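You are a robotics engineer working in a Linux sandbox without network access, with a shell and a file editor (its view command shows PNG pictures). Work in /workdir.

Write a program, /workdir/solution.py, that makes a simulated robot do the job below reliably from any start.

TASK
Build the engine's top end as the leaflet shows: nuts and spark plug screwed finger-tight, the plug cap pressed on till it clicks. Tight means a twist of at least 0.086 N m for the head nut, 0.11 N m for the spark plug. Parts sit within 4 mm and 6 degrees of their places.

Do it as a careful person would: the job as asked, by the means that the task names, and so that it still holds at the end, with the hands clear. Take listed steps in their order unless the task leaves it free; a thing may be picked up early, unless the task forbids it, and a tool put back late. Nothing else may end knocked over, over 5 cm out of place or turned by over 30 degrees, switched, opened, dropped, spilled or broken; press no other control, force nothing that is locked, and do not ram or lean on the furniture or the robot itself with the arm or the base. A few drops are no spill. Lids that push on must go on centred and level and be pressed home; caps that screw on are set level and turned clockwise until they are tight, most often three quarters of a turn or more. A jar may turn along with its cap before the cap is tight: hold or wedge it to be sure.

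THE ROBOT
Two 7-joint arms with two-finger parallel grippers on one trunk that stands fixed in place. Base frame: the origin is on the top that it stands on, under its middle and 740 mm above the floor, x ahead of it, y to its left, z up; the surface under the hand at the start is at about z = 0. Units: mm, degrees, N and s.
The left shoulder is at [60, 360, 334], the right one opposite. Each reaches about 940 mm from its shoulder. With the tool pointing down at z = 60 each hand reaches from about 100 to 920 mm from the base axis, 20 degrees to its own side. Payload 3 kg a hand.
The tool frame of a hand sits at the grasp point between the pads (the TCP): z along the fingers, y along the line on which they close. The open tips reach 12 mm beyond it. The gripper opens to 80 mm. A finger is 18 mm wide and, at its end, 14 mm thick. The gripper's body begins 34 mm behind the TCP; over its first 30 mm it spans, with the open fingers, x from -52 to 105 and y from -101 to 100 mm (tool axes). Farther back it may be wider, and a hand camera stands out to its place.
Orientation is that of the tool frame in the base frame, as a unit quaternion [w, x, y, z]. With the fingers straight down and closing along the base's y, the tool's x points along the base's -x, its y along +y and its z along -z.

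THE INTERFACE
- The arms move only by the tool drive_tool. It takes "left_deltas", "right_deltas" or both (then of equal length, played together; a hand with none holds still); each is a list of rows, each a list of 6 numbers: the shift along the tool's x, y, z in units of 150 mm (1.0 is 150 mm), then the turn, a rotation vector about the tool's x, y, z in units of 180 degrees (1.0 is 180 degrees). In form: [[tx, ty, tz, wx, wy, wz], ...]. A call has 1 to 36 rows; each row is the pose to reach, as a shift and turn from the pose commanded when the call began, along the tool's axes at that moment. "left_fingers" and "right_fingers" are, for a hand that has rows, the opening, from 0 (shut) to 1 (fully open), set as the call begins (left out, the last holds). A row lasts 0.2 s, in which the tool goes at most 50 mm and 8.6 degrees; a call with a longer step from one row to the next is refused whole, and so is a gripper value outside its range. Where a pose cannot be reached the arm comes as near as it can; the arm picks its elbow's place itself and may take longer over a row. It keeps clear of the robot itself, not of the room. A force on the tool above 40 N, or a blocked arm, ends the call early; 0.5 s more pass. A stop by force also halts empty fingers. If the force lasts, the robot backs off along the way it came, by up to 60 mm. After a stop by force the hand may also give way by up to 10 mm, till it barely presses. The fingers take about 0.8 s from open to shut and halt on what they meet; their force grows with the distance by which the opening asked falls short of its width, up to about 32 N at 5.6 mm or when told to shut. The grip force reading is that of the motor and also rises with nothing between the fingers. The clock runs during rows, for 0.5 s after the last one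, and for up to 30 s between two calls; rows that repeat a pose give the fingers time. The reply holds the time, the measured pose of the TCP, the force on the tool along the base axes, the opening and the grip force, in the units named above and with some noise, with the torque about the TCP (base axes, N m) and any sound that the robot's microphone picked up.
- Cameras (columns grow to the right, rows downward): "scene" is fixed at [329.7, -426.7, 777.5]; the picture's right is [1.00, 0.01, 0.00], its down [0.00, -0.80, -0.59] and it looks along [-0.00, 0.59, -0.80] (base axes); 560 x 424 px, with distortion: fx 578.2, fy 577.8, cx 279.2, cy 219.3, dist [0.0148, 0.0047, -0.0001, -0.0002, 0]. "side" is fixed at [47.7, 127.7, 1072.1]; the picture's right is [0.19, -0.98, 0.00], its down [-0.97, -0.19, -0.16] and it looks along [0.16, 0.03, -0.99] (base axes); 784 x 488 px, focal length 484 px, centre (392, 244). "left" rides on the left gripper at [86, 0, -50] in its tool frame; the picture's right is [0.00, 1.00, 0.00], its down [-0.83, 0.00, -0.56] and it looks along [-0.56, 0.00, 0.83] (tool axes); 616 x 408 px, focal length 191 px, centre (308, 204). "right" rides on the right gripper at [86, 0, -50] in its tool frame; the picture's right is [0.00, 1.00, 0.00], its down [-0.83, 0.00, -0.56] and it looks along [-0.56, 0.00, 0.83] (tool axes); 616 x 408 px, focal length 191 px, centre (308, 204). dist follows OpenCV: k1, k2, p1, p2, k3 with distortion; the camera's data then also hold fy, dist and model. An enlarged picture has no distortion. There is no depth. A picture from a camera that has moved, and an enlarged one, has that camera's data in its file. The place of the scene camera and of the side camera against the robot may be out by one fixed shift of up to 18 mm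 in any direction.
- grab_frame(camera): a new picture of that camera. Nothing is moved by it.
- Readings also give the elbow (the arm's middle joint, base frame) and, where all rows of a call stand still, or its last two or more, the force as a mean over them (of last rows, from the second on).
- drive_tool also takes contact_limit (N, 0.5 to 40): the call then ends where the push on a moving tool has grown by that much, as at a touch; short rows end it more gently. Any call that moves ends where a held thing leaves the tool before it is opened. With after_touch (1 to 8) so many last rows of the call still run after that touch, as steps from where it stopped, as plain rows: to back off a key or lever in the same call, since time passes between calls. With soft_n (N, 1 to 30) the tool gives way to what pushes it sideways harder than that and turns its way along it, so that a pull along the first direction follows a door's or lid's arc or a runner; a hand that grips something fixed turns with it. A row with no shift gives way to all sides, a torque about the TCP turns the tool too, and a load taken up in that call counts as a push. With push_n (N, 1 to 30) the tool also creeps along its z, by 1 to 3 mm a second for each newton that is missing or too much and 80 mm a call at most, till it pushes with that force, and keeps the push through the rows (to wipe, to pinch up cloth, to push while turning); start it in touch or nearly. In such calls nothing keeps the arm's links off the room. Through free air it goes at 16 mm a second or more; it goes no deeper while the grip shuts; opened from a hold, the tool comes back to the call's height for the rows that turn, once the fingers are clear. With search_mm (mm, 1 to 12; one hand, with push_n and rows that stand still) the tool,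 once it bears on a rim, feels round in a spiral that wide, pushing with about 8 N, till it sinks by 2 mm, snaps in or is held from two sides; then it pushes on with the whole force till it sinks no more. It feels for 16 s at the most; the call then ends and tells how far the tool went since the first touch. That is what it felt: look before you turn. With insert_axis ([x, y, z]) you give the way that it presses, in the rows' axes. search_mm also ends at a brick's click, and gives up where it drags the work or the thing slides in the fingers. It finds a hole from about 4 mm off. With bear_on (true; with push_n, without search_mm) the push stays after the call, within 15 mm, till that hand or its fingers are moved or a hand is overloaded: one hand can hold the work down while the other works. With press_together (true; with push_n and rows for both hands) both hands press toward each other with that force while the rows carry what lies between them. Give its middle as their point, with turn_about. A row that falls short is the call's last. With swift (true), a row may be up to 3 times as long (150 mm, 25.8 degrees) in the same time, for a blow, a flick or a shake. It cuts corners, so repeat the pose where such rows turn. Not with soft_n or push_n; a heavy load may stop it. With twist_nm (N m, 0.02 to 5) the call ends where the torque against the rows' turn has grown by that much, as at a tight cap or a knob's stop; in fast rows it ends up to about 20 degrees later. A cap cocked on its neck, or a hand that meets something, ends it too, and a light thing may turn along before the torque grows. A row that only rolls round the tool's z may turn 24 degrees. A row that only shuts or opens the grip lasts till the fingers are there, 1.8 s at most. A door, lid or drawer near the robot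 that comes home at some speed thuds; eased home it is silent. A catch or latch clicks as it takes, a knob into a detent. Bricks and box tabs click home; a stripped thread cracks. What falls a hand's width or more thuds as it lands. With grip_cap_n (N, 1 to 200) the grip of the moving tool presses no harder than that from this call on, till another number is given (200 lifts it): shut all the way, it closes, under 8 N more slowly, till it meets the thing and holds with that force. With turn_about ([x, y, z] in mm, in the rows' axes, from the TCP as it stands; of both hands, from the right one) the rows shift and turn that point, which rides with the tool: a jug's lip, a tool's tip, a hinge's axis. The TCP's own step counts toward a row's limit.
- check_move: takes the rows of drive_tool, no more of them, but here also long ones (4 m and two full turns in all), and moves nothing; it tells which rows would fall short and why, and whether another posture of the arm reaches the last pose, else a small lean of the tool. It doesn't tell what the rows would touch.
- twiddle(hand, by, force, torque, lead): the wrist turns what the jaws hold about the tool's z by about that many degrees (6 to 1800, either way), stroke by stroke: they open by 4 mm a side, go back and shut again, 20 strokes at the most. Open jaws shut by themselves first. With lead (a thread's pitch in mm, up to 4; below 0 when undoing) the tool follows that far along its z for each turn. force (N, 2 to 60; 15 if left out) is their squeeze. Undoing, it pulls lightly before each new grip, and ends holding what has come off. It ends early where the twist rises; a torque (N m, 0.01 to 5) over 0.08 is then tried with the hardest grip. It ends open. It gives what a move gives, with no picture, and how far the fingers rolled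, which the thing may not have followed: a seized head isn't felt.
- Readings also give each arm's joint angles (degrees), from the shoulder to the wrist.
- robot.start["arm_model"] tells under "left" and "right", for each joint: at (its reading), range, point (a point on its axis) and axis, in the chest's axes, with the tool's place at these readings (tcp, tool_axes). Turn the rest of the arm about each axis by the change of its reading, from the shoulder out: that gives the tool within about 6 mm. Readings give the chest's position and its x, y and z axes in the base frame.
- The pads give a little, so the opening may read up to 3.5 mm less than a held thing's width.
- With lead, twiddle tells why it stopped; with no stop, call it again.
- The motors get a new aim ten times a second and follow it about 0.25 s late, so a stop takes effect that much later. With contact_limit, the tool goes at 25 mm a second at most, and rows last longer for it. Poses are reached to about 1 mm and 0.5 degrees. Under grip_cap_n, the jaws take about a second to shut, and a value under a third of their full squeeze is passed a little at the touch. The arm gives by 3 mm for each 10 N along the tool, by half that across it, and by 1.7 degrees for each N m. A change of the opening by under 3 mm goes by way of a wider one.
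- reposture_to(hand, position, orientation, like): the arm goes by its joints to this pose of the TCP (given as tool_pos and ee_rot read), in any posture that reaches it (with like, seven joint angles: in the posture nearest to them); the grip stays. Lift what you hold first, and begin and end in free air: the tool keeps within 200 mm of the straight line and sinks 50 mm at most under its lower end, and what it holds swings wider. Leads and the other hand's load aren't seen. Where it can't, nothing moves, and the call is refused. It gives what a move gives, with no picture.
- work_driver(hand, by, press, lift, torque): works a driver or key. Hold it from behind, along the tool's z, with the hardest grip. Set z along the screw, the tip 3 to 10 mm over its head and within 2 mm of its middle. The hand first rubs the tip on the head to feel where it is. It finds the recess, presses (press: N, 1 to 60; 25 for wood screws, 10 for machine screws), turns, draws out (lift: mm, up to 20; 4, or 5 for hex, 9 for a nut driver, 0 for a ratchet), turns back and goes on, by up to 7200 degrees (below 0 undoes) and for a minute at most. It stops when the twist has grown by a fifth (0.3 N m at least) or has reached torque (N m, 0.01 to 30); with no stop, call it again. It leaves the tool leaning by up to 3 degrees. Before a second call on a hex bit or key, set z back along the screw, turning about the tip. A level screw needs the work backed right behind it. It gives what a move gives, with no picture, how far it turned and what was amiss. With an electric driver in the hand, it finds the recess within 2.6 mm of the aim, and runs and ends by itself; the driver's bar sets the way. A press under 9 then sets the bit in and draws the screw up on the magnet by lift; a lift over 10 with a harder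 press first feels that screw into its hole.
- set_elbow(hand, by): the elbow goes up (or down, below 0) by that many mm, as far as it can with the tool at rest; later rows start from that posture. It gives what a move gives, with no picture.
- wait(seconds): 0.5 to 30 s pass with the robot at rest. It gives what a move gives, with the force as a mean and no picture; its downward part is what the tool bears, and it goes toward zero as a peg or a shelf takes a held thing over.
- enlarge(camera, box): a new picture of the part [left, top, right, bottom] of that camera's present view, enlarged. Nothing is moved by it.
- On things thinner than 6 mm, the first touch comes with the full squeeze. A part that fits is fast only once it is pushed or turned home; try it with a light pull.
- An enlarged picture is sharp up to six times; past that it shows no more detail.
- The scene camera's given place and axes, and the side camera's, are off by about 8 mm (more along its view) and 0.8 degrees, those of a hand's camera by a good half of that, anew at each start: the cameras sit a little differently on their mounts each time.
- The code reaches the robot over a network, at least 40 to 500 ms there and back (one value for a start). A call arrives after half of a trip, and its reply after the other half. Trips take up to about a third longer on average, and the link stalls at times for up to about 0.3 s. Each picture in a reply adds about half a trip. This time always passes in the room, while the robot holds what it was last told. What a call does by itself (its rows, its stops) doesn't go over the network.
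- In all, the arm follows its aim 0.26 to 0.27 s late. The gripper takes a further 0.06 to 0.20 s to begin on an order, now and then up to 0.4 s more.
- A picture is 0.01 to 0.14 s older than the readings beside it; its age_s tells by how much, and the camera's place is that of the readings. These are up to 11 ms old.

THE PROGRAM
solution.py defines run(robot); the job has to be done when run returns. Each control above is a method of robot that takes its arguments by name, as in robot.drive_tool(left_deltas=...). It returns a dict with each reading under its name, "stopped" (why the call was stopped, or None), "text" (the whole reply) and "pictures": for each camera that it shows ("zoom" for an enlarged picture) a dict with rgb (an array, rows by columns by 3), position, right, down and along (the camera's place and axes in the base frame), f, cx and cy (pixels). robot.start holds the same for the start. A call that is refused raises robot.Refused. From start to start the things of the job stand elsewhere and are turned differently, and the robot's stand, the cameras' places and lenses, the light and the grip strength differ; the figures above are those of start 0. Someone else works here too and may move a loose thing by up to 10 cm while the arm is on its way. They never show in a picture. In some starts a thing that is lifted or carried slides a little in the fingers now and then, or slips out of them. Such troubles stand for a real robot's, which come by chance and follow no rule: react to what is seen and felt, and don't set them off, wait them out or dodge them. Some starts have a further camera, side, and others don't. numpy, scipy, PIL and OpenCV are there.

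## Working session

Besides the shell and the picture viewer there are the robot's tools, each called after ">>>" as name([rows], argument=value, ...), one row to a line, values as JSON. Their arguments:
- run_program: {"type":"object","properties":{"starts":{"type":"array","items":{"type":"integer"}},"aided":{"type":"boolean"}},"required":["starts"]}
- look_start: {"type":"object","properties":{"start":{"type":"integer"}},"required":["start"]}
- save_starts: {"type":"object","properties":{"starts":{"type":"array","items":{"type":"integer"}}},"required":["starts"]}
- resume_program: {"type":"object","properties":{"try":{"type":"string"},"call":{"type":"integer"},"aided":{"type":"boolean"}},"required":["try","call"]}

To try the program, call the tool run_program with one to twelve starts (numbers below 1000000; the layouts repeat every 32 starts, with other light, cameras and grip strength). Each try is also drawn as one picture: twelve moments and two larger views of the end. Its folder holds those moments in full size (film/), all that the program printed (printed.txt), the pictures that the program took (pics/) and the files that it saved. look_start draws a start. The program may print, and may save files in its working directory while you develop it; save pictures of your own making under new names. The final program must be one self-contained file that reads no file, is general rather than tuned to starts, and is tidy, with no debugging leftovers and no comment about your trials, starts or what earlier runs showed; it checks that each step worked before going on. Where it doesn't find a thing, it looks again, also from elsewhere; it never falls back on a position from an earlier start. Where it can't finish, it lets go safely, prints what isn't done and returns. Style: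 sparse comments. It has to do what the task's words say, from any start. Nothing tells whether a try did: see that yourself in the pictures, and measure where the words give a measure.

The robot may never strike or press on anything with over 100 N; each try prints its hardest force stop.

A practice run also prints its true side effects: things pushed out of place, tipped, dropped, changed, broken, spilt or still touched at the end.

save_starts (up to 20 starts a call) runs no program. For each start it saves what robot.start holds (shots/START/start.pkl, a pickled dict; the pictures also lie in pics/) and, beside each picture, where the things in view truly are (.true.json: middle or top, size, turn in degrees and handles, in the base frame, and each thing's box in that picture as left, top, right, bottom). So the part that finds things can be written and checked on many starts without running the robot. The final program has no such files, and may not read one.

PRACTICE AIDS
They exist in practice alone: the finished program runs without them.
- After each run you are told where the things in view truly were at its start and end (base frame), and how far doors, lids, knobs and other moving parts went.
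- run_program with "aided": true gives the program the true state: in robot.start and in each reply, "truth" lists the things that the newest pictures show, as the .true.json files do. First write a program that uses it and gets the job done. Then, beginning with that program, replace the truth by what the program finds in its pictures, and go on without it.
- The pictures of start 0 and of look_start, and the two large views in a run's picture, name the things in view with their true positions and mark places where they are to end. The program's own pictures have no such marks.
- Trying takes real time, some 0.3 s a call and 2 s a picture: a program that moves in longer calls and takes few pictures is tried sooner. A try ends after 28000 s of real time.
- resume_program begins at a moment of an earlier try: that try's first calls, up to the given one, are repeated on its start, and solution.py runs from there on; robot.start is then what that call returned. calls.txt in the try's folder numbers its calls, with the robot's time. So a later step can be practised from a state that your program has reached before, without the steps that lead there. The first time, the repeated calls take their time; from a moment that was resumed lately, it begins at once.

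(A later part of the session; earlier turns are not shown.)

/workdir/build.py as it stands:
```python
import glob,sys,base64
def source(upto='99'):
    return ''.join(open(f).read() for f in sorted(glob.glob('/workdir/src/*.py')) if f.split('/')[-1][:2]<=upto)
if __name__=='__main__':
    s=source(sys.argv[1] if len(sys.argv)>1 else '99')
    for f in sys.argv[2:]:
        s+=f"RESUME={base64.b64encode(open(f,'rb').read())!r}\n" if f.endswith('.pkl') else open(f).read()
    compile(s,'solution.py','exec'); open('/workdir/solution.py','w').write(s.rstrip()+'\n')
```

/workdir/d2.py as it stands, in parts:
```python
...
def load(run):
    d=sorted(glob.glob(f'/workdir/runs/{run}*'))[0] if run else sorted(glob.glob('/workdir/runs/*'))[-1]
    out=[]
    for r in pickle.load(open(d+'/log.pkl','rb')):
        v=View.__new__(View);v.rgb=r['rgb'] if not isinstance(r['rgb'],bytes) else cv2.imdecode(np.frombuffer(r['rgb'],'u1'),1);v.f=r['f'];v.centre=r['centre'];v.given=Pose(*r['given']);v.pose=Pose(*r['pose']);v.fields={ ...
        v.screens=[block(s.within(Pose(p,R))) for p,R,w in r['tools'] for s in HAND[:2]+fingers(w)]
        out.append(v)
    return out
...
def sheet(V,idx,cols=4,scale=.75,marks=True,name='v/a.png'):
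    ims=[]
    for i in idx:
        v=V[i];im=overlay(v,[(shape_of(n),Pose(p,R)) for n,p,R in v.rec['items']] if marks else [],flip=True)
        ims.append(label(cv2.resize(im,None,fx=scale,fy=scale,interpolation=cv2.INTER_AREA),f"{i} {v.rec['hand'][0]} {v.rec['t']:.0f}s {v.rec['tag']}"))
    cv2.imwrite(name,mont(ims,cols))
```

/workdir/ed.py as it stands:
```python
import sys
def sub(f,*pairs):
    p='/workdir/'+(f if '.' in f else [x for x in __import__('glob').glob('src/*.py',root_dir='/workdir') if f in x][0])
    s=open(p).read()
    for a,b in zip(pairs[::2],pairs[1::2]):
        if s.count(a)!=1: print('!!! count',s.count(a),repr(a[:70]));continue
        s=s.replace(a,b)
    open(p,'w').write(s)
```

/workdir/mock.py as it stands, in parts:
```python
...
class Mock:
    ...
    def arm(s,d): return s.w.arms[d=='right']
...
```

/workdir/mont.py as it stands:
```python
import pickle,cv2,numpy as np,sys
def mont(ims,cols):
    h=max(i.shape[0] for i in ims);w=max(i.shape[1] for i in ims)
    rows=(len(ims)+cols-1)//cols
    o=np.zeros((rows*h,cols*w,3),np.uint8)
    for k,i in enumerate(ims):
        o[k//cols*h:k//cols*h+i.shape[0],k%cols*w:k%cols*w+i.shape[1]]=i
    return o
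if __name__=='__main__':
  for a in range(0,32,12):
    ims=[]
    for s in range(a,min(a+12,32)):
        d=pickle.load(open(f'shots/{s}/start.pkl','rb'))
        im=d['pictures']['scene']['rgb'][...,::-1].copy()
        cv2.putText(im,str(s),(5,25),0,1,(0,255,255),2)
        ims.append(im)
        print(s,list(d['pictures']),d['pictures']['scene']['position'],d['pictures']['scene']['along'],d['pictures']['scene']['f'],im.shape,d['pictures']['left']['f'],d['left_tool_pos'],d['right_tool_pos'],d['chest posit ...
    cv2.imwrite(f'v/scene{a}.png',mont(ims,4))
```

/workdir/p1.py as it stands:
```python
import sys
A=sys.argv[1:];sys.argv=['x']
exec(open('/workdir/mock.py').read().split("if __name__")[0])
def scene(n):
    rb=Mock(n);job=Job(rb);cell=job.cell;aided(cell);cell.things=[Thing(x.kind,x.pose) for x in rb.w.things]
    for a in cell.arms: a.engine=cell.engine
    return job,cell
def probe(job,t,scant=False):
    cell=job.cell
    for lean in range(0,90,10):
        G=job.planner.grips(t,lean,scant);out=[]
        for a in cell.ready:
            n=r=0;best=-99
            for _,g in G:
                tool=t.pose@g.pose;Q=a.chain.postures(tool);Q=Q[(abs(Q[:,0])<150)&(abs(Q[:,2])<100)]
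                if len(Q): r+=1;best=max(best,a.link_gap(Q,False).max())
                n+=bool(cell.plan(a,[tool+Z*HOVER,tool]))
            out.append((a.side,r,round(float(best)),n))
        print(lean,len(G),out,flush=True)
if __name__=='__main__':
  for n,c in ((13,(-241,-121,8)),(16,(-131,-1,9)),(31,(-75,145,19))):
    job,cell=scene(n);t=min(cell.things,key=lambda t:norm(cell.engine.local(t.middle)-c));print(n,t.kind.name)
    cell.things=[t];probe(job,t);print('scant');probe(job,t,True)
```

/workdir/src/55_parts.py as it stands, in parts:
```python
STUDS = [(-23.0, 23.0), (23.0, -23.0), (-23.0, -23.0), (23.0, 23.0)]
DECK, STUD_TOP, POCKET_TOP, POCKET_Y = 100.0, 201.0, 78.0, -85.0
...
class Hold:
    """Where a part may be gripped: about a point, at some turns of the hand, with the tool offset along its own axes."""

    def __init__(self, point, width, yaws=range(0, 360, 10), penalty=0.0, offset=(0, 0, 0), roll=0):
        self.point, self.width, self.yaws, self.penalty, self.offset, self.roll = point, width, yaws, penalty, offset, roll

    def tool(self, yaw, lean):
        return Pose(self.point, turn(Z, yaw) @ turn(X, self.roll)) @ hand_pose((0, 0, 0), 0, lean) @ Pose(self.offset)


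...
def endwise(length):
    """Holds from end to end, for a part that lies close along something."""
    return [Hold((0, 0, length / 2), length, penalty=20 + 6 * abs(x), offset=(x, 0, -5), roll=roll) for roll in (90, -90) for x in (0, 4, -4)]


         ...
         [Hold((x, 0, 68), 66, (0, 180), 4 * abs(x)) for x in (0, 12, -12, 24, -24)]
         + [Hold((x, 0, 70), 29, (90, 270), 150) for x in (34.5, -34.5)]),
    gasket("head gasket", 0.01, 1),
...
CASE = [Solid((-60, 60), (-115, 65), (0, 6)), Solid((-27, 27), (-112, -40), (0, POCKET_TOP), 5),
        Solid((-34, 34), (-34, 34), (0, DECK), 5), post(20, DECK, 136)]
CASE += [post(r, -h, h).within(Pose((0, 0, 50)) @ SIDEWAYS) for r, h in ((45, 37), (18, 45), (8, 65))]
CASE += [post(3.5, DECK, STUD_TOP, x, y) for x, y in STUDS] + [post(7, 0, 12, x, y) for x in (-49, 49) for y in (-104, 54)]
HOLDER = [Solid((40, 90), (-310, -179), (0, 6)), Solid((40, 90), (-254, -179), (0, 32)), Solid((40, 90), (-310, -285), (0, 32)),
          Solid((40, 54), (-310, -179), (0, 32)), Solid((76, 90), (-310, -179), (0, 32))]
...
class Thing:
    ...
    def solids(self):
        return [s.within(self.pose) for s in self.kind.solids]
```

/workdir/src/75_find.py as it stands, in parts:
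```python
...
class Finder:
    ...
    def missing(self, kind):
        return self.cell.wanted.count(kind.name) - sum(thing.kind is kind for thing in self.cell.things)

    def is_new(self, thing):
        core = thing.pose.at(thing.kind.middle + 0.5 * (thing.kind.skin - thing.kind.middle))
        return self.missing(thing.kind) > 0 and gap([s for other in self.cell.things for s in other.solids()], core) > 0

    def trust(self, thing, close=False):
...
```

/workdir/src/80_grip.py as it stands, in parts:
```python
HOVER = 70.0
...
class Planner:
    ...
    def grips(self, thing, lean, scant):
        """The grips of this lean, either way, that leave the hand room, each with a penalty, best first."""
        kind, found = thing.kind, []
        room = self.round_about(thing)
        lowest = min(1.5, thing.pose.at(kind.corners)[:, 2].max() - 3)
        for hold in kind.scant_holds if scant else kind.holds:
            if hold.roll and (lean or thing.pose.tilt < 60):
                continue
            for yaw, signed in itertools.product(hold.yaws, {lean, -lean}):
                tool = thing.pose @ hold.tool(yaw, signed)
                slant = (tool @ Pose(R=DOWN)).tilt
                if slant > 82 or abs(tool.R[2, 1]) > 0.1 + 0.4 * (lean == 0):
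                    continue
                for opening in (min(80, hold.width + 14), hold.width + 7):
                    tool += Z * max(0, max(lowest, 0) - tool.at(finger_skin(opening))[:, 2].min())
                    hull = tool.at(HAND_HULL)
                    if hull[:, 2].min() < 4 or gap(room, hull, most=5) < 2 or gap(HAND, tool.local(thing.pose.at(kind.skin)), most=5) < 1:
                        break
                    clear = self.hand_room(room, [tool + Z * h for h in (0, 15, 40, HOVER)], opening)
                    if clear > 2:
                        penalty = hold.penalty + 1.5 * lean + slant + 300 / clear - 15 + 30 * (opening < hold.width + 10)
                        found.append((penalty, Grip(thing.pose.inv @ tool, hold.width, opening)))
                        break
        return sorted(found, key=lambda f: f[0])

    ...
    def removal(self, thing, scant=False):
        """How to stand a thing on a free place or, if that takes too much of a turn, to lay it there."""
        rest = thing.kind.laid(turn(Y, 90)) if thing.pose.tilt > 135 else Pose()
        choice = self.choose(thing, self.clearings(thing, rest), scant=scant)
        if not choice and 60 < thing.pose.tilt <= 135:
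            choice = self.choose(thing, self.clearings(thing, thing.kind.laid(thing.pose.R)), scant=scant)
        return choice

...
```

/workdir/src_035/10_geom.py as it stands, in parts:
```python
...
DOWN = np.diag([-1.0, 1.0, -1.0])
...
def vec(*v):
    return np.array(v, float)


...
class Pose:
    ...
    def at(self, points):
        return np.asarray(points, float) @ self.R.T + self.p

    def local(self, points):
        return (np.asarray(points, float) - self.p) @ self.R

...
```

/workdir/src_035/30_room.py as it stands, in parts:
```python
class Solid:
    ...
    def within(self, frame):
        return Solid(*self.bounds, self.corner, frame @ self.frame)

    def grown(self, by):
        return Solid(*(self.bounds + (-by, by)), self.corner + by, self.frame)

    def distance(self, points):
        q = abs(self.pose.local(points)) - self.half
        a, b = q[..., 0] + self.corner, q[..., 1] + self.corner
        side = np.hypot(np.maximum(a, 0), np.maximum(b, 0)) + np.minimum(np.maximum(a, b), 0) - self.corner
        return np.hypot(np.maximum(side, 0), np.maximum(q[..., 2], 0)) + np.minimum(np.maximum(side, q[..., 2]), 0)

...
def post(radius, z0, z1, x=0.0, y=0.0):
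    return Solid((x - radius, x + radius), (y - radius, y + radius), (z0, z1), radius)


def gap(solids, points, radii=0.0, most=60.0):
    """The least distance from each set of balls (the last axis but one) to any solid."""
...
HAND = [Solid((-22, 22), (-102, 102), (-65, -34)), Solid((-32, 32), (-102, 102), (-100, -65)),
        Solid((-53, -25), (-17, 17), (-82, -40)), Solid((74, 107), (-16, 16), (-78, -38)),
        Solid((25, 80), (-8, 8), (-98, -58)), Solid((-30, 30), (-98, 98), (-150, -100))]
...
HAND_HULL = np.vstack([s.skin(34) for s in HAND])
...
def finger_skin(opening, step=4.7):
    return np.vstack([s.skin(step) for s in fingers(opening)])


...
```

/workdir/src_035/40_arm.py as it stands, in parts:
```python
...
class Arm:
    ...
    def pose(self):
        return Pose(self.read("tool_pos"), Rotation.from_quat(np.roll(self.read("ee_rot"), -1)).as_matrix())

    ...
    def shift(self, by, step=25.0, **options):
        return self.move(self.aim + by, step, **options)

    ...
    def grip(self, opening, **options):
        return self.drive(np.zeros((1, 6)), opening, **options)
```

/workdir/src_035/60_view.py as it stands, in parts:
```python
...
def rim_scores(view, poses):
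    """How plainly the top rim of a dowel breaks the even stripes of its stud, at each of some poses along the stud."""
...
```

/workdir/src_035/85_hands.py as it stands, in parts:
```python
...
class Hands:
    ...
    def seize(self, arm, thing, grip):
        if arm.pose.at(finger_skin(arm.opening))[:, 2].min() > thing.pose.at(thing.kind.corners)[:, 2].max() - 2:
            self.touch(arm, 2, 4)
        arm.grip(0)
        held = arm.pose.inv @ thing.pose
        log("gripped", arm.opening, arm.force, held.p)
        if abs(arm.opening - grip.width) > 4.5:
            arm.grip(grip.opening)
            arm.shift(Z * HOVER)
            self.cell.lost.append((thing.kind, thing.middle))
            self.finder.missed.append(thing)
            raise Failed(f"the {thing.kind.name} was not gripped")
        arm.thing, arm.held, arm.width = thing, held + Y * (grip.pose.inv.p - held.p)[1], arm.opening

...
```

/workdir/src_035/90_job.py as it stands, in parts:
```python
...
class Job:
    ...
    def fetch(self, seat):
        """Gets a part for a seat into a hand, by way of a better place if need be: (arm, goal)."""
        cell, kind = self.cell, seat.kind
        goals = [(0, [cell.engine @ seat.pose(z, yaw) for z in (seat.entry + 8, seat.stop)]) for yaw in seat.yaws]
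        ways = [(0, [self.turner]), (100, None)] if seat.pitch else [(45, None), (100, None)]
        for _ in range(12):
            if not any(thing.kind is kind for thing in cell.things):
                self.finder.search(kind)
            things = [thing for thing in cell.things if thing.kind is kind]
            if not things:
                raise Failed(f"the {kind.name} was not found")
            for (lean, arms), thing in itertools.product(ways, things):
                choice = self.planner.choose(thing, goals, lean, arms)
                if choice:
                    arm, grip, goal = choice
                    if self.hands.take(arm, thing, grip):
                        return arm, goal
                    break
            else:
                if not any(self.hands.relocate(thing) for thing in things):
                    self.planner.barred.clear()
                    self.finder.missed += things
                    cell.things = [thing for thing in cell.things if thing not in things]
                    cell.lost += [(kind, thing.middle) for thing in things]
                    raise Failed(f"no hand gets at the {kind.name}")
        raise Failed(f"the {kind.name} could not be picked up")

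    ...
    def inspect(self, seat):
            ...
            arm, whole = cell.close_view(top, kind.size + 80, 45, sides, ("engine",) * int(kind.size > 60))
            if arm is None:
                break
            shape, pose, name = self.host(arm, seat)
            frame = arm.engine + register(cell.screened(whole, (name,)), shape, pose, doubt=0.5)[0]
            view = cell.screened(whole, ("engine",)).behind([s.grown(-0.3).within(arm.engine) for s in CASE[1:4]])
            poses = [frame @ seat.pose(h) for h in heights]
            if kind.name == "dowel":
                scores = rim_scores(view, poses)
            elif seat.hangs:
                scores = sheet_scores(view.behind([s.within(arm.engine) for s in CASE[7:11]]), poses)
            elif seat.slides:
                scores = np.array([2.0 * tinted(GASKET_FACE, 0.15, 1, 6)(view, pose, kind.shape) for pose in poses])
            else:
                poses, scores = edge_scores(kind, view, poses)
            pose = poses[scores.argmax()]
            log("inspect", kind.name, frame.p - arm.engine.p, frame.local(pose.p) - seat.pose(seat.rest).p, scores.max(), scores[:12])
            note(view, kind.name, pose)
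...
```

```bash
cd /workdir; export OMP_NUM_THREADS=1; cat > q7.py <<'E'
from d2 import *
V=load('036_start253')
sheet(V,[20,21,22,35,36,43],2,1.0,False)
E
python3 q7.py; grep -h "inspect dowel" runs/03[06]*/log.txt | cut -c1-170
```

```text
[161 279s p25] inspect dowel [0.01 0.   0.01] [-0.  0.  1.] 2.13 [0.8  1.67 2.13 0.72 0.24 0.29 0.22 0.12 0.06 0.05 0.11 0.17]
[219 358s p29] inspect dowel [ 0.01  0.08 -0.02] [0. 0. 1.] 2.36 [1.72 1.84 2.36 0.81 0.27 0.38 0.37 0.21 0.07 0.09 0.08 0.05]
[259 376s p30] inspect dowel [-0.15  0.06  0.05] [-0. -0. -0.] 1.80 [1.05 1.8  1.18 0.64 0.53 0.74 0.45 0.23 0.14 0.53 0.62 0.28]
[318 450s p34] inspect dowel [-0.19  0.13 -0.04] [ 0. -0.  1.] 2.69 [1.31 2.44 2.69 0.57 0.26 0.23 0.24 0.23 0.1  0.13 0.1  0.08]
[185 288s p26] inspect dowel [-0.08 -0.12  0.09] [ 0. -0. -0.] 1.92 [1.19 1.92 1.58 0.82 0.4  0.83 0.79 0.46 0.17 0.27 0.52 0.59]
[229 356s p30] inspect dowel [-0.04 -0.06 -0.01] [0. 0. 1.] 2.37 [1.56 2.   2.37 1.46 0.3  0.34 0.27 0.16 0.16 0.09 0.09 0.09]
[155 219s p23] inspect dowel [-0.12 -0.1   0.09] [-0. -0.  0.] 0.82 [0.37 0.82 0.64 0.56 0.3  0.49 0.46 0.35 0.21 0.47 0.55 0.21]
[160 227s p24] inspect dowel [-0.05  0.3   0.12] [-0. -0.  0.] 1.84 [1.2  1.84 1.61 0.24 0.11 0.12 0.11 0.08 0.08 0.07 0.05 0.06]
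[238 360s p31] inspect dowel [-0.49 -0.14  0.08] [0. 0. 0.] 2.67 [1.9  2.67 2.18 0.8  0.28 0.29 0.52 0.47 0.17 0.1  0.11 0.08]
[285 397s p33] inspect dowel [-0.07  0.04 -0.01] [ 0.  0. -0.] 1.74 [0.77 1.74 1.7  0.35 0.14 0.15 0.17 0.13 0.09 0.11 0.13 0.07]
[331 466s p37] inspect dowel [-0.4  -0.23  0.06] [ 0. -0. -0.] 2.42 [1.59 2.42 1.67 0.35 0.42 0.47 0.34 0.14 0.12 0.27 0.23 0.28]
[143 225s p19] inspect dowel [ 0.06 -0.47  0.27] [-0.  0.  1.] 1.60 [0.44 1.31 1.6  1.06 0.37 0.39 0.68 0.73 0.24 0.08 0.09 0.09]
[542 1006s p91] inspect dowel [-0.3  -0.01  0.06] [-0.  0. 37.] 0.35 [0.24 0.08 0.08 0.08 0.08 0.08 0.08 0.08 0.16 0.17 0.09 0.06]
[547 1016s p92] inspect dowel [-0.03 -0.29  0.12] [-0.  0. 35.] 0.44 [0.22 0.1  0.1  0.11 0.19 0.25 0.13 0.1  0.11 0.19 0.19 0.27]
[549 1020s p93] inspect dowel [ 0.11 -0.07  0.03] [-0.  0.  1.] 0.70 [0.44 0.69 0.7  0.35 0.11 0.1  0.08 0.09 0.08 0.11 0.15 0.14]
[577 1084s p99] inspect dowel [ 0.07 -0.27 -0.15] [-0.  0. -1.] 0.43 [0.43 0.11 0.07 0.08 0.15 0.29 0.22 0.11 0.1  0.13 0.19 0.41]
[583 1093s p100] inspect dowel [-0.08 -0.13  0.01] [-0.  0. 34.] 0.53 [0.32 0.1  0.08 0.09 0.1  0.2  0.18 0.09 0.08 0.07 0.07 0.13]
[587 1101s p101] inspect dowel [-0.04  0.12  0.04] [-0.  0. 37.] 0.40 [0.23 0.1  0.13 0.12 0.12 0.11 0.12 0.1  0.06 0.09 0.08 0.07]
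[907 1718s p153] inspect dowel [-0.15 -0.24  0.05] [-0.  0. 16.] 0.47 [0.28 0.11 0.09 0.08 0.21 0.29 0.15 0.08 0.11 0.17 0.2  0.27]
[912 1728s p154] inspect dowel [-0.   -0.04 -0.02] [-0.  0. 14.] 0.29 [0.28 0.09 0.06 0.08 0.09 0.08 0.22 0.19 0.09 0.09 0.08 0.07]
[914 1732s p155] inspect dowel [ 0.19 -0.12  0.03] [-0.  0. 39.] 0.69 [0.32 0.41 0.57 0.38 0.14 0.09 0.08 0.07 0.06 0.07 0.08 0.17]
[1208 2276s p208] inspect dowel [-0.17 -0.21  0.01] [-0.  0. 37.] 0.46 [0.25 0.08 0.06 0.07 0.12 0.2  0.13 0.05 0.04 0.07 0.11 0.13]
[1212 2284s p209] inspect dowel [0.16 0.04 0.07] [-0.  0. 38.] 0.65 [0.22 0.21 0.17 0.12 0.1  0.08 0.09 0.1  0.08 0.09 0.09 0.1 ]
[1214 2287s p210] inspect dowel [-0.   -0.09 -0.05] [-0.  0. -1.] 0.31 [0.31 0.08 0.06 0.07 0.1  0.16 0.26 0.19 0.07 0.08 0.06 0.07]
[1511 2843s p253] inspect dowel [-0.06 -0.17 -0.09] [-0.  0. 37.] 0.32 [0.16 0.07 0.07 0.08 0.11 0.1  0.07 0.1  0.16 0.14 0.1  0.06]
[341 568s p46] inspect dowel [ 0.28 -0.39  0.06] [-0. -0. -0.] 1.06 [0.75 1.06 0.86 0.42 0.3  0.42 0.59 0.31 0.13 0.13 0.58 0.52]
[388 627s p50] inspect dowel [0.32 0.03 0.15] [-0. -0.  1.] 1.96 [1.3  1.48 1.96 0.92 0.24 0.36 0.35 0.27 0.09 0.04 0.05 0.09]
[230 392s p29] inspect dowel [0.14 0.04 0.09] [-0.  0.  0.] 1.57 [1.01 1.57 1.45 0.27 0.14 0.21 0.2  0.11 0.07 0.1  0.09 0.07]
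[266 449s p33] inspect dowel [0.19 0.1  0.14] [-0. -0.  1.] 2.00 [0.61 1.31 2.   0.78 0.13 0.1  0.15 0.15 0.09 0.09 0.06 0.07]
[148 211s p23] inspect dowel [ 0.46 -0.28 -0.07] [-0. -0. -0.] 0.75 [0.37 0.75 0.65 0.37 0.27 0.52 0.5  0.27 0.18 0.1  0.33 0.62]
[155 224s p24] inspect dowel [0.17 0.33 0.22] [-0. -0.  1.] 1.84 [0.98 1.75 1.84 0.36 0.2  0.22 0.18 0.11 0.06 0.06 0.05 0.17]
[229 332s p31] inspect dowel [ 0.2   0.69 -0.04] [ 0. -0.  1.] 2.48 [1.92 2.43 2.48 0.64 0.23 0.36 0.34 0.19 0.15 0.23 0.2  0.09]
[156 280s p25] inspect dowel [ 0.16 -0.15  0.05] [-0.  0.  0.] 2.44 [1.42 2.44 1.88 0.55 0.36 0.74 1.   0.38 0.24 0.48 0.45 0.15]
[219 364s p29] inspect dowel [0.55 0.1  0.26] [0. 0. 1.] 2.02 [0.86 1.75 2.02 1.15 0.37 0.51 0.64 0.43 0.18 0.07 0.07 0.05]
[188 371s p26] inspect dowel [-0.08  0.07 -0.01] [-0.  0.  1.] 2.07 [1.03 1.63 2.07 0.54 0.16 0.18 0.22 0.22 0.14 0.06 0.06 0.06]
[235 456s p30] inspect dowel [0.1  0.06 0.08] [-0. -0.  0.] 2.15 [1.28 2.15 1.23 0.23 0.17 0.23 0.25 0.13 0.08 0.1  0.1  0.1 ]
[232 407s p31] inspect dowel [-0.14  0.16 -0.05] [ 0. -0.  1.] 0.61 [0.24 0.57 0.61 0.34 0.24 0.34 0.49 0.35 0.37 0.38 0.43 0.27]
[237 416s p32] inspect dowel [-0.   -0.1  -0.05] [ 0. -0. -0.] 2.77 [1.67 2.77 1.42 0.3  0.23 0.19 0.16 0.09 0.08 0.11 0.08 0.06]
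[273 472s p36] inspect dowel [-0.06  0.01 -0.02] [ 0. -0.  0.] 2.50 [1.33 2.5  1.61 0.23 0.16 0.27 0.26 0.21 0.1  0.13 0.09 0.09]
[163 236s p23] inspect dowel [-0.06  0.07  0.  ] [ 0. -0. -0.] 1.07 [0.59 1.07 0.76 0.56 0.28 0.62 0.82 0.82 0.8  0.39 0.12 0.09]
[204 289s p27] inspect dowel [0.07 0.31 0.14] [-0. -0.  1.] 1.48 [1.   1.42 1.48 0.23 0.13 0.13 0.1  0.1  0.08 0.06 0.08 0.08]
[187 300s p20] inspect dowel [ 0.03 -0.06  0.04] [0. 0. 1.] 1.20 [0.74 1.08 1.2  0.65 0.18 0.21 0.2  0.12 0.09 0.09 0.12 0.09]
[232 361s p24] inspect dowel [-0.44  0.02 -0.22] [ 0. -0.  1.] 1.67 [1.24 1.39 1.67 0.77 0.21 0.34 0.26 0.16 0.07 0.06 0.1  0.12]
[161 255s p25] inspect dowel [-0.1   0.02  0.01] [0. 0. 0.] 1.32 [0.59 1.32 1.02 0.57 0.3  0.43 0.54 0.41 0.25 0.36 0.47 0.22]
[202 324s p29] inspect dowel [-0.12  0.23  0.16] [-0.  0.  1.] 2.47 [1.98 2.06 2.47 0.83 0.22 0.34 0.5  0.45 0.15 0.08 0.09 0.08]
[192 324s p21] inspect dowel [0.09 0.08 0.03] [ 0. -0.  0.] 0.65 [0.45 0.65 0.58 0.22 0.12 0.15 0.23 0.14 0.12 0.15 0.1  0.07]
[196 332s p22] inspect dowel [ 0.16 -0.21  0.04] [ 0. -0. 11.] 0.90 [0.44 0.63 0.6  0.53 0.38 0.61 0.79 0.64 0.28 0.17 0.13 0.29]
[201 343s p23] inspect dowel [ 0.07 -0.19 -0.  ] [0. 0. 1.] 0.85 [0.79 0.79 0.85 0.77 0.29 0.11 0.08 0.1  0.11 0.13 0.13 0.17]
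[359 634s p44] inspect dowel [-0.04  0.07  0.01] [ 0.  0. 17.] 1.79 [1.34 1.34 1.07 0.21 0.08 0.06 0.07 0.08 0.07 0.05 0.06 0.1 ]
[421 715s p45] inspect dowel [0.55 0.18 0.11] [ 0. -0. 16.] 0.97 [0.39 0.77 0.77 0.32 0.04 0.04 0.04 0.04 0.04 0.03 0.03 0.04]
[423 719s p46] inspect dowel [ 0.29 -0.51  0.13] [ 0. -0. 16.] 1.76 [0.35 0.26 0.11 0.08 0.09 0.07 0.07 0.06 0.07 0.06 0.05 0.05]
[489 800s p47] inspect dowel [ 0.38 -0.63  0.08] [ 0.  0. 16.] 1.44 [0.41 0.31 0.2  0.06 0.05 0.05 0.06 0.06 0.06 0.07 0.07 0.06]
[564 890s p48] inspect dowel [ 0.42 -0.37 -0.04] [ 0.  0. 17.] 1.34 [0.24 0.28 0.22 0.08 0.07 0.07 0.07 0.06 0.05 0.06 0.06 0.06]
[629 978s p49] inspect dowel [ 0.35  0.26 -0.01] [ 0.  0. 16.] 1.63 [0.27 0.35 0.18 0.05 0.04 0.05 0.06 0.05 0.05 0.04 0.04 0.04]
[631 993s p50] inspect dowel [ 0.1   0.33 -0.08] [ 0.  0. 33.] 0.52 [0.42 0.12 0.09 0.08 0.11 0.18 0.14 0.08 0.06 0.07 0.08 0.12]
[635 1002s p51] inspect dowel [-0.2   0.32  0.07] [ 0.  0. 39.] 0.26 [0.22 0.15 0.13 0.14 0.14 0.1  0.09 0.09 0.09 0.07 0.08 0.09]
[637 1006s p52] inspect dowel [-0.16 -0.19 -0.05] [ 0.  0. -1.] 0.48 [0.48 0.09 0.07 0.09 0.1  0.18 0.28 0.16 0.07 0.07 0.07 0.09]
[1040 1917s p121] inspect dowel [-0.19  0.2   0.04] [ 0.  0. 37.] 0.24 [0.16 0.11 0.12 0.12 0.1  0.13 0.1  0.07 0.07 0.06 0.07 0.07]
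[1044 1925s p122] inspect dowel [ 0.28  0.33 -0.04] [ 0.  0. -1.] 0.36 [0.36 0.13 0.08 0.09 0.16 0.23 0.12 0.07 0.11 0.17 0.13 0.14]
[1049 1936s p123] inspect dowel [-0.34 -0.06  0.05] [ 0.  0. 37.] 0.22 [0.12 0.07 0.08 0.08 0.08 0.1  0.1  0.11 0.15 0.14 0.09 0.07]
[1326 2524s p168] inspect dowel [-0.31  0.02  0.09] [ 0.  0. 18.] 0.23 [0.12 0.08 0.07 0.1  0.11 0.11 0.1  0.16 0.18 0.1  0.07 0.07]
[1331 2535s p169] inspect dowel [0.25 0.19 0.02] [ 0.  0. -1.] 0.35 [0.35 0.12 0.09 0.09 0.2  0.24 0.11 0.06 0.11 0.18 0.15 0.17]
[1335 2543s p170] inspect dowel [-0.17  0.13 -0.01] [ 0.  0. -1.] 0.27 [0.27 0.22 0.14 0.13 0.22 0.23 0.26 0.21 0.16 0.14 0.09 0.08]
```

View /workdir/v/a.png

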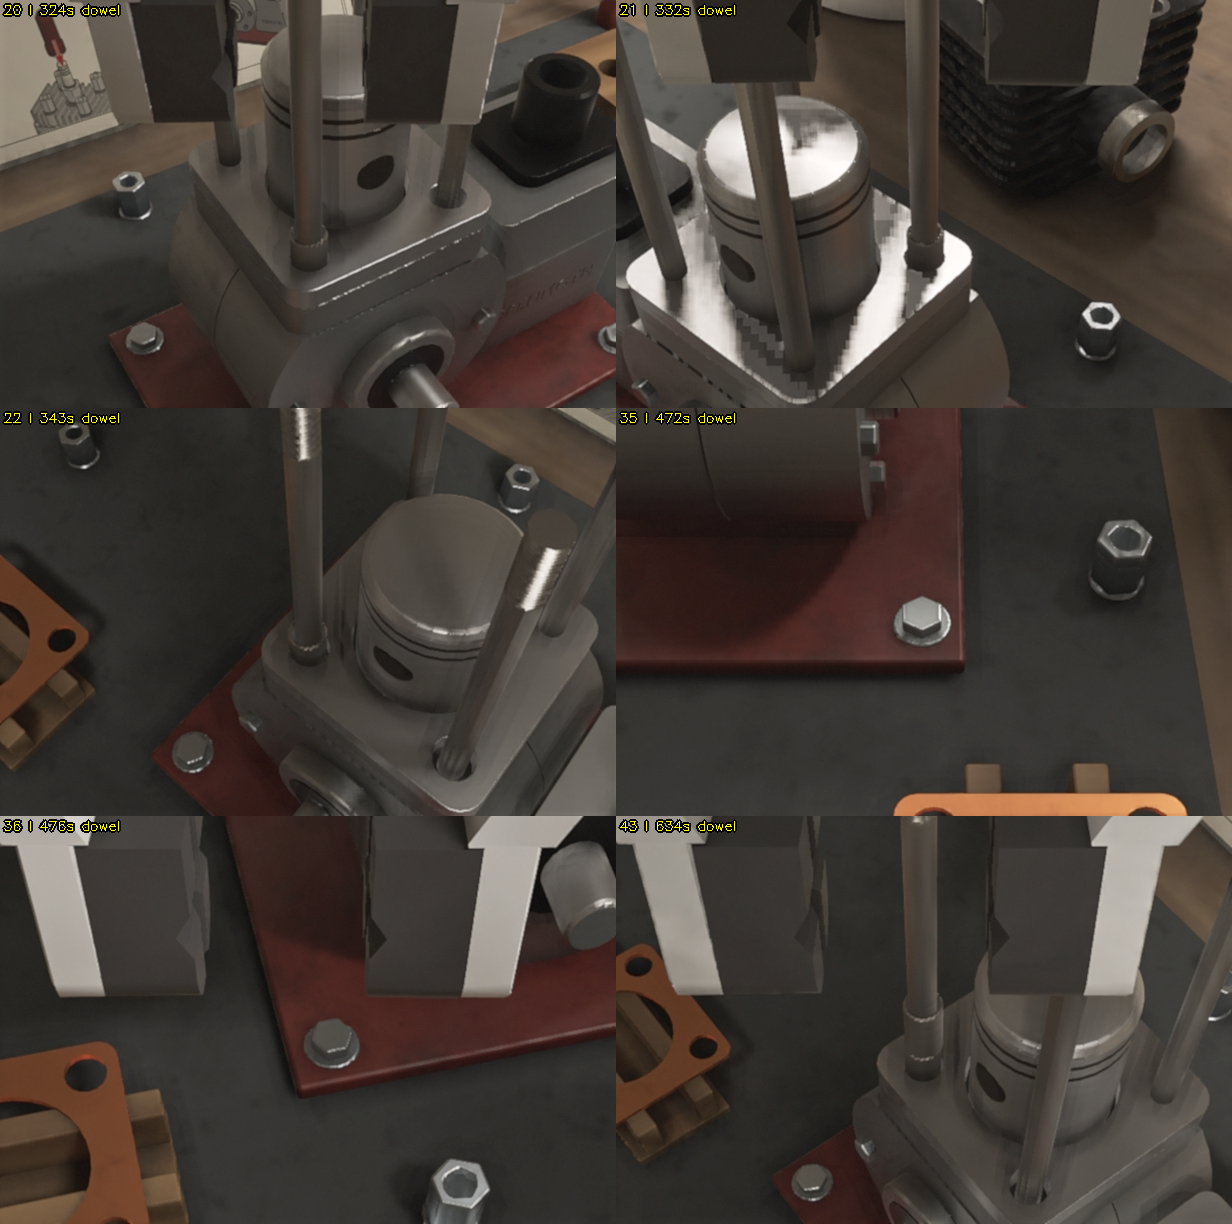

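```bash
cd /workdir; export OMP_NUM_THREADS=1; grep -h -A5 "take barrel.*34.5" runs/0{2,3}*/log.txt | grep -v confirm | cut -c1-170; cat > q7.py <<'E'
from d2 import *
V=load('036_start224')
sheet(V,[31,32,37,38,47,52],2,1.0,False)
E
python3 q7.py
```

```text
[857 1346s p84] take barrel right 0 [34.5  0.  70. ] 43 [-172.95  -87.61    0.  ] 0.00
[880 1380s p86] before [ -0.94 -34.67  69.46]
[881 1382s p86] gripped 30.90 [0.  1.2 0.2] [ -0.36 -34.27  69.36]
[888 1393s p87] in hand [ 0.1   0.36 -1.14 -0.7   0.02 -1.05] 0.88 30.70
--
[331 466s p37] take barrel left 30.00 [34.5  0.  70. ] 43 [-58.79 362.08   0.05] 0.00
[341 487s p38] moved True 117.59
[341 487s p38] take barrel left 20.00 [-34.5   0.   70. ] 43 [-58.72 362.26   0.01] 0.00
[349 502s p40] gripped 31.70 [ 0.73 -2.1   1.26] [23.76 34.45 66.2 ]
[355 510s p40] REFUSED reposture_to was refused: it found no way there; nothing moved {'position': array([431.11, 103.79, 205.78]), 'like': array([  66.7 ,   -9.88,  -32.
[361 522s p41] in hand [-7.11 -2.6   3.  ] [ 2.52 -4.03  3.49] 0.32 30.80
--
[229 332s p31] take barrel left 30.01 [-34.5   0.   70. ] 43 [-77.36 350.26   0.84] 0.01
[235 349s p31] REFUSED reposture_to was refused: it found no way there; nothing moved {'position': array([479.89,  90.14, 716.  ]), 'like': array([ 26.93, -23.32, -11.53,
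[236 351s p31] astray from the route [ -0.7 -26.7   7.3 104.4  66.7  99.4 -15.4] [ 47.27  16.95 -52.38 152.4  147.92 -29.87 -44.  ]
[246 364s p33] gripped 32.50 [0.3 0.1 1. ] [34.18 33.72 60.86]
--
[276 388s p37] take barrel left 60.00 [-34.5   0.   70. ] 43 [-75.64 349.62   0.34] 0.00
[286 417s p39] gripped 31.70 [-0.7 -1.6  0.2] [-60.1  -34.23  34.93]
[288 420s p39] NOTE drive_tool stopped in row 5 (left hand): the held thing left the tool; the commanded pose is now the measured one ['heard: thud', 'stopped in row 5 (l
[288 420s p39] TROUBLE the barrel slipped out of the fingers
--
[273 472s p36] take barrel left 20.00 [34.5  0.  70. ] 43 [-59.94 361.7   -0.6 ] 0.00
[279 490s p37] moved True 118.34
[279 490s p37] take barrel left 20.00 [-34.5   0.   70. ] 43 [-61.05 362.51  -0.51] 0.00
[289 509s p39] gripped 31.20 [ 0.82 -1.06  2.14] [23.58 34.34 66.27]
[293 515s p39] REFUSED reposture_to was refused: it found no way there; nothing moved {'position': array([415.6 , 249.74, 134.47]), 'like': array([ 44.58,  -6.06, -23.35,
[299 529s p40] in hand [-3.97  0.95  2.01] [-0.01 -2.79  2.43] 0.16 30.80
--
[263 476s p37] take barrel left 50.00 [34.5  0.  70. ] 43 [-188.63  -46.57    0.43] 0.00
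[273 510s p39] gripped 31.50 [ 0.4  -0.07  0.27] [-53.9  -34.76  45.88]
[279 521s p40] in hand [-4.61  8.03  5.15] [-5.82 -1.1  -4.71] 1.13 29.20
[287 531s p40] set down [-239.89  260.03    0.39] [-1.17 -0.11  4.44]
```

View /workdir/v/a.png

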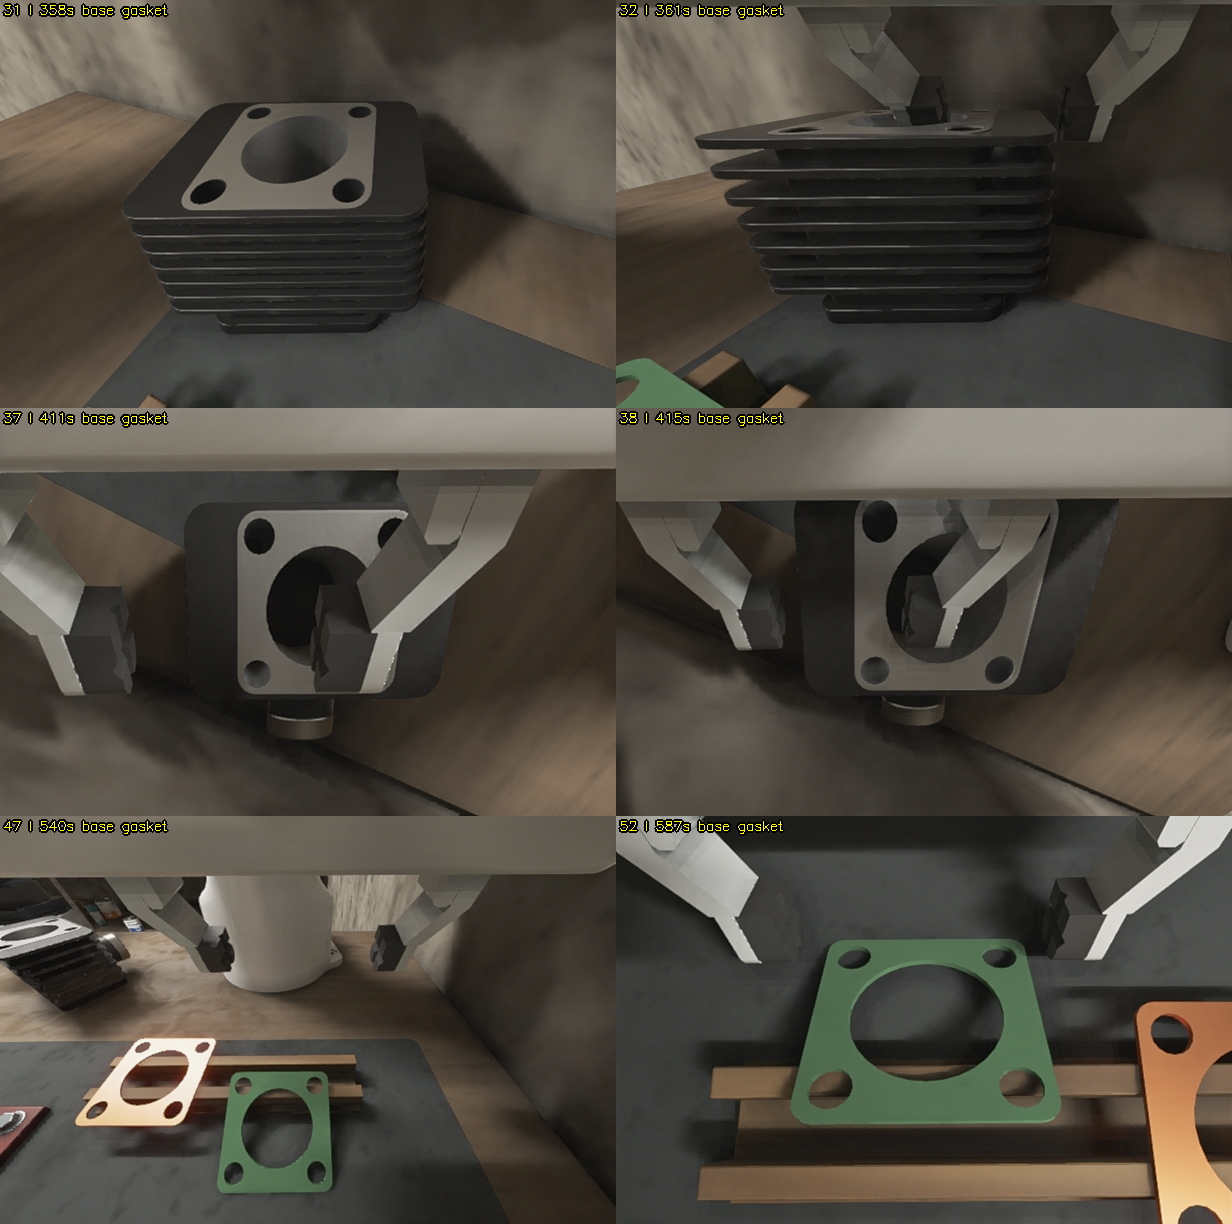

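```bash
cd /workdir; export OMP_NUM_THREADS=1; cat > e.py <<'E'
from ed import sub
sub('55_','penalty=0.0, offset=(0, 0, 0), roll=0):\n        self.point, self.width, self.yaws, self.penalty, self.offset, self.roll = point, width, yaws, penalty, offset, roll\n',
'penalty=0.0, offset=(0, 0, 0), roll=0, most_lean=180):\n        self.point, self.width, self.yaws, self.penalty = point, width, yaws, penalty\n        self.offset, self.roll, self.most_lean = offset, roll, most_lean\n',
'offset=(x, 0, -5), roll=roll) for roll in (90, -90) for x in (0, 4, -4)]','offset=(x, 0, -5), roll=roll, most_lean=0)\n            for roll in (90, -90) for x in (0, 4, -4)]',
'+ [Hold((x, 0, 70), 29, (90, 270), 150) for x in (34.5, -34.5)]),','''+ [Hold((x, 0, 59), 33, (90, 270), 150, (0, 0, -1), most_lean=30) for x in (32.5, -32.5)],
         [Hold((x, 0, z), 32, (90, 270), penalty, (0, 0, back), most_lean=lean) for x in (33, -33)
          for z, penalty, back, lean in ((59, 0, -1, 30), (63, 60, -2, 40), (70, 200, 0, 60))]),''')
sub('80_','''            if hold.roll and (lean or thing.pose.tilt < 60):
''','''            if lean > hold.most_lean or hold.roll and thing.pose.tilt < 60:
''','''                    tool += Z * max(0, max(lowest, 0) - tool.at(finger_skin(opening))[:, 2].min())
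                    hull = tool.at(HAND_HULL)
                    if hull[:, 2].min() < 4 or gap(room, hull, most=5) < 2 or gap(HAND, tool.local(thing.pose.at(kind.skin)), most=5) < 1:
                        break
''','''                    raised = max(0, max(lowest, 0) - tool.at(finger_skin(opening))[:, 2].min())
                    tool += Z * raised
                    hull, skin = tool.at(HAND_HULL), tool.local(thing.pose.at(kind.skin))
                    missed = raised and skin[abs(skin[:, 0]) < 9, 2].min(initial=99) > 11
                    if missed or hull[:, 2].min() < 4 or gap(room, hull, most=5) < 2 or gap(HAND, skin, most=5) < 1:
                        break
''')
sub('85_','''            arm.grip(grip.opening)
            arm.shift(Z * HOVER)
            self.cell.lost''','''            self.planner.barred.append((arm, arm.pose))
            arm.grip(grip.opening)
            arm.shift(Z * HOVER)
            self.cell.lost''')
sub('90_','''                scores = rim_scores(view, poses)
''','''                rims.append(rim_scores(view, poses))
                scores = np.maximum(rims[-1], sum(rims) / np.sqrt(len(rims)))
''','''        cell, kind = self.cell, seat.kind
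        sides =''','''        cell, kind, rims = self.cell, seat.kind, []
        sides =''')
sub('75_','''        return self.missing(thing.kind) > 0 and gap([s for other in self.cell.things for s in other.solids()], core) > 0
''','''        known = [s for other in self.cell.things for s in other.solids()]
        known += [bolt.grown(6).within(self.cell.engine) for bolt in BOLTS if thing.kind.size < 30]
        return self.missing(thing.kind) > 0 and gap(known, core) > 0
''')
sub('55_','''CASE += [post(3.5, DECK, STUD_TOP, x, y) for x, y in STUDS] + [post(7, 0, 12, x, y) for x in (-49, 49) for y in (-104, 54)]
''','''BOLTS = [post(7, 0, 12, x, y) for x in (-49, 49) for y in (-104, 54)]
CASE += [post(3.5, DECK, STUD_TOP, x, y) for x, y in STUDS] + BOLTS
''')
E
python3 e.py; cat > q6.py <<'E'
from p1 import *
import time
for n in range(32):
    try: job,cell=scene(n)
    except Exception as e: print(n,'none');continue
    for t in cell.things:
        l=cell.engine.local(t.middle)
        if t.kind.size<30 and min(b.distance(l) for b in BOLTS)<22: print(n,t.kind.name,l,min(b.distance(l) for b in BOLTS))
for n,dz in ((0,0),(0,2),(0,-2),(14,0),(29,0)):
    job,cell=scene(n)
    t=[t for t in cell.things if t.kind.name=='barrel'][0];t.pose+=vec(dz,0,0)
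    for sc in (False,True):
        t0=time.time();c=job.planner.removal(t,sc);print(n,sc,round(time.time()-t0,1),c and (c[0].side,c[1].width,c[1].opening,c[1].pose.p,(t.pose@c[1].pose@Pose(R=DOWN)).tilt,cell.engine.local(c[2][-1].p)))
    if dz==0: probe(job,t,True)
E
timeout 500 python3 q6.py
```

```text
12 nut [  49. -129.    9.] 18.0
27 dowel [-71.  55.   8.] 15.022715545545239
0 False 0.5 ('left', 33, 47, array([-32.5 ,   0.5 ,  59.87]), np.float64(29.999999999999993), array([-240., -300.,    0.]))
0 True 0.2 ('left', 32, 46, array([-33.  ,   0.34,  59.94]), np.float64(20.00000000000001), array([-240., -300.,    0.]))
0 0 [('left', 0, -99, 0), ('right', 0, -99, 0)]
10 0 [('left', 0, -99, 0), ('right', 0, -99, 0)]
20 3 [('left', 3, 37, 3), ('right', 0, -99, 0)]
30 3 [('left', 3, 55, 3), ('right', 0, -99, 0)]
40 2 [('left', 2, 50, 2), ('right', 0, -99, 0)]
50 2 [('left', 2, 50, 0), ('right', 0, -99, 0)]
60 1 [('left', 1, 45, 0), ('right', 0, -99, 0)]
70 0 [('left', 0, -99, 0), ('right', 0, -99, 0)]
80 0 [('left', 0, -99, 0), ('right', 0, -99, 0)]
0 False 0.5 ('left', 33, 47, array([-32.5 ,   0.5 ,  59.87]), np.float64(29.999999999999993), array([-240., -300.,    0.]))
0 True 0.2 ('left', 32, 46, array([-33.  ,   0.34,  59.94]), np.float64(20.00000000000001), array([-240., -300.,    0.]))
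0 False 0.6 ('left', 33, 47, array([-32.5 ,   0.5 ,  59.87]), np.float64(29.999999999999993), array([-240., -300.,    0.]))
0 True 0.2 ('left', 32, 46, array([-33.  ,   0.34,  59.94]), np.float64(20.00000000000001), array([-240., -300.,    0.]))
14 False 0.5 ('left', 33, 47, array([32.5 , -0.34, 59.94]), np.float64(20.000000000000068), array([-180., -280.,    0.]))
14 True 0.3 ('left', 32, 46, array([33.  , -0.26, 59.97]), np.float64(15.000000000000094), array([-180., -280.,    0.]))
0 0 [('left', 0, -99, 0), ('right', 0, -99, 0)]
10 3 [('left', 3, 23, 0), ('right', 0, -99, 0)]
20 6 [('left', 6, 44, 3), ('right', 0, -99, 0)]
30 6 [('left', 6, 58, 3), ('right', 0, -99, 0)]
40 2 [('left', 2, 56, 2), ('right', 0, -99, 0)]
50 1 [('left', 1, 50, 1), ('right', 1, -14, 0)]
60 1 [('left', 1, 42, 1), ('right', 1, -44, 0)]
70 0 [('left', 0, -99, 0), ('right', 0, -99, 0)]
80 0 [('left', 0, -99, 0), ('right', 0, -99, 0)]
29 False 0.2 None
29 True 0.3 ('left', 32, 46, array([-33.  ,   0.09,  60.  ]), np.float64(4.99999999999948), array([ 80., 200.,   0.]))
0 6 [('left', 6, 30, 0)]
10 9 [('left', 6, 41, 0)]
20 6 [('left', 5, 56, 0)]
30 6 [('left', 0, -99, 0)]
40 7 [('left', 7, 56, 7)]
50 1 [('left', 1, 50, 1)]
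60 1 [('left', 1, 46, 1)]
70 0 [('left', 0, -99, 0)]
80 0 [('left', 0, -99, 0)]
```

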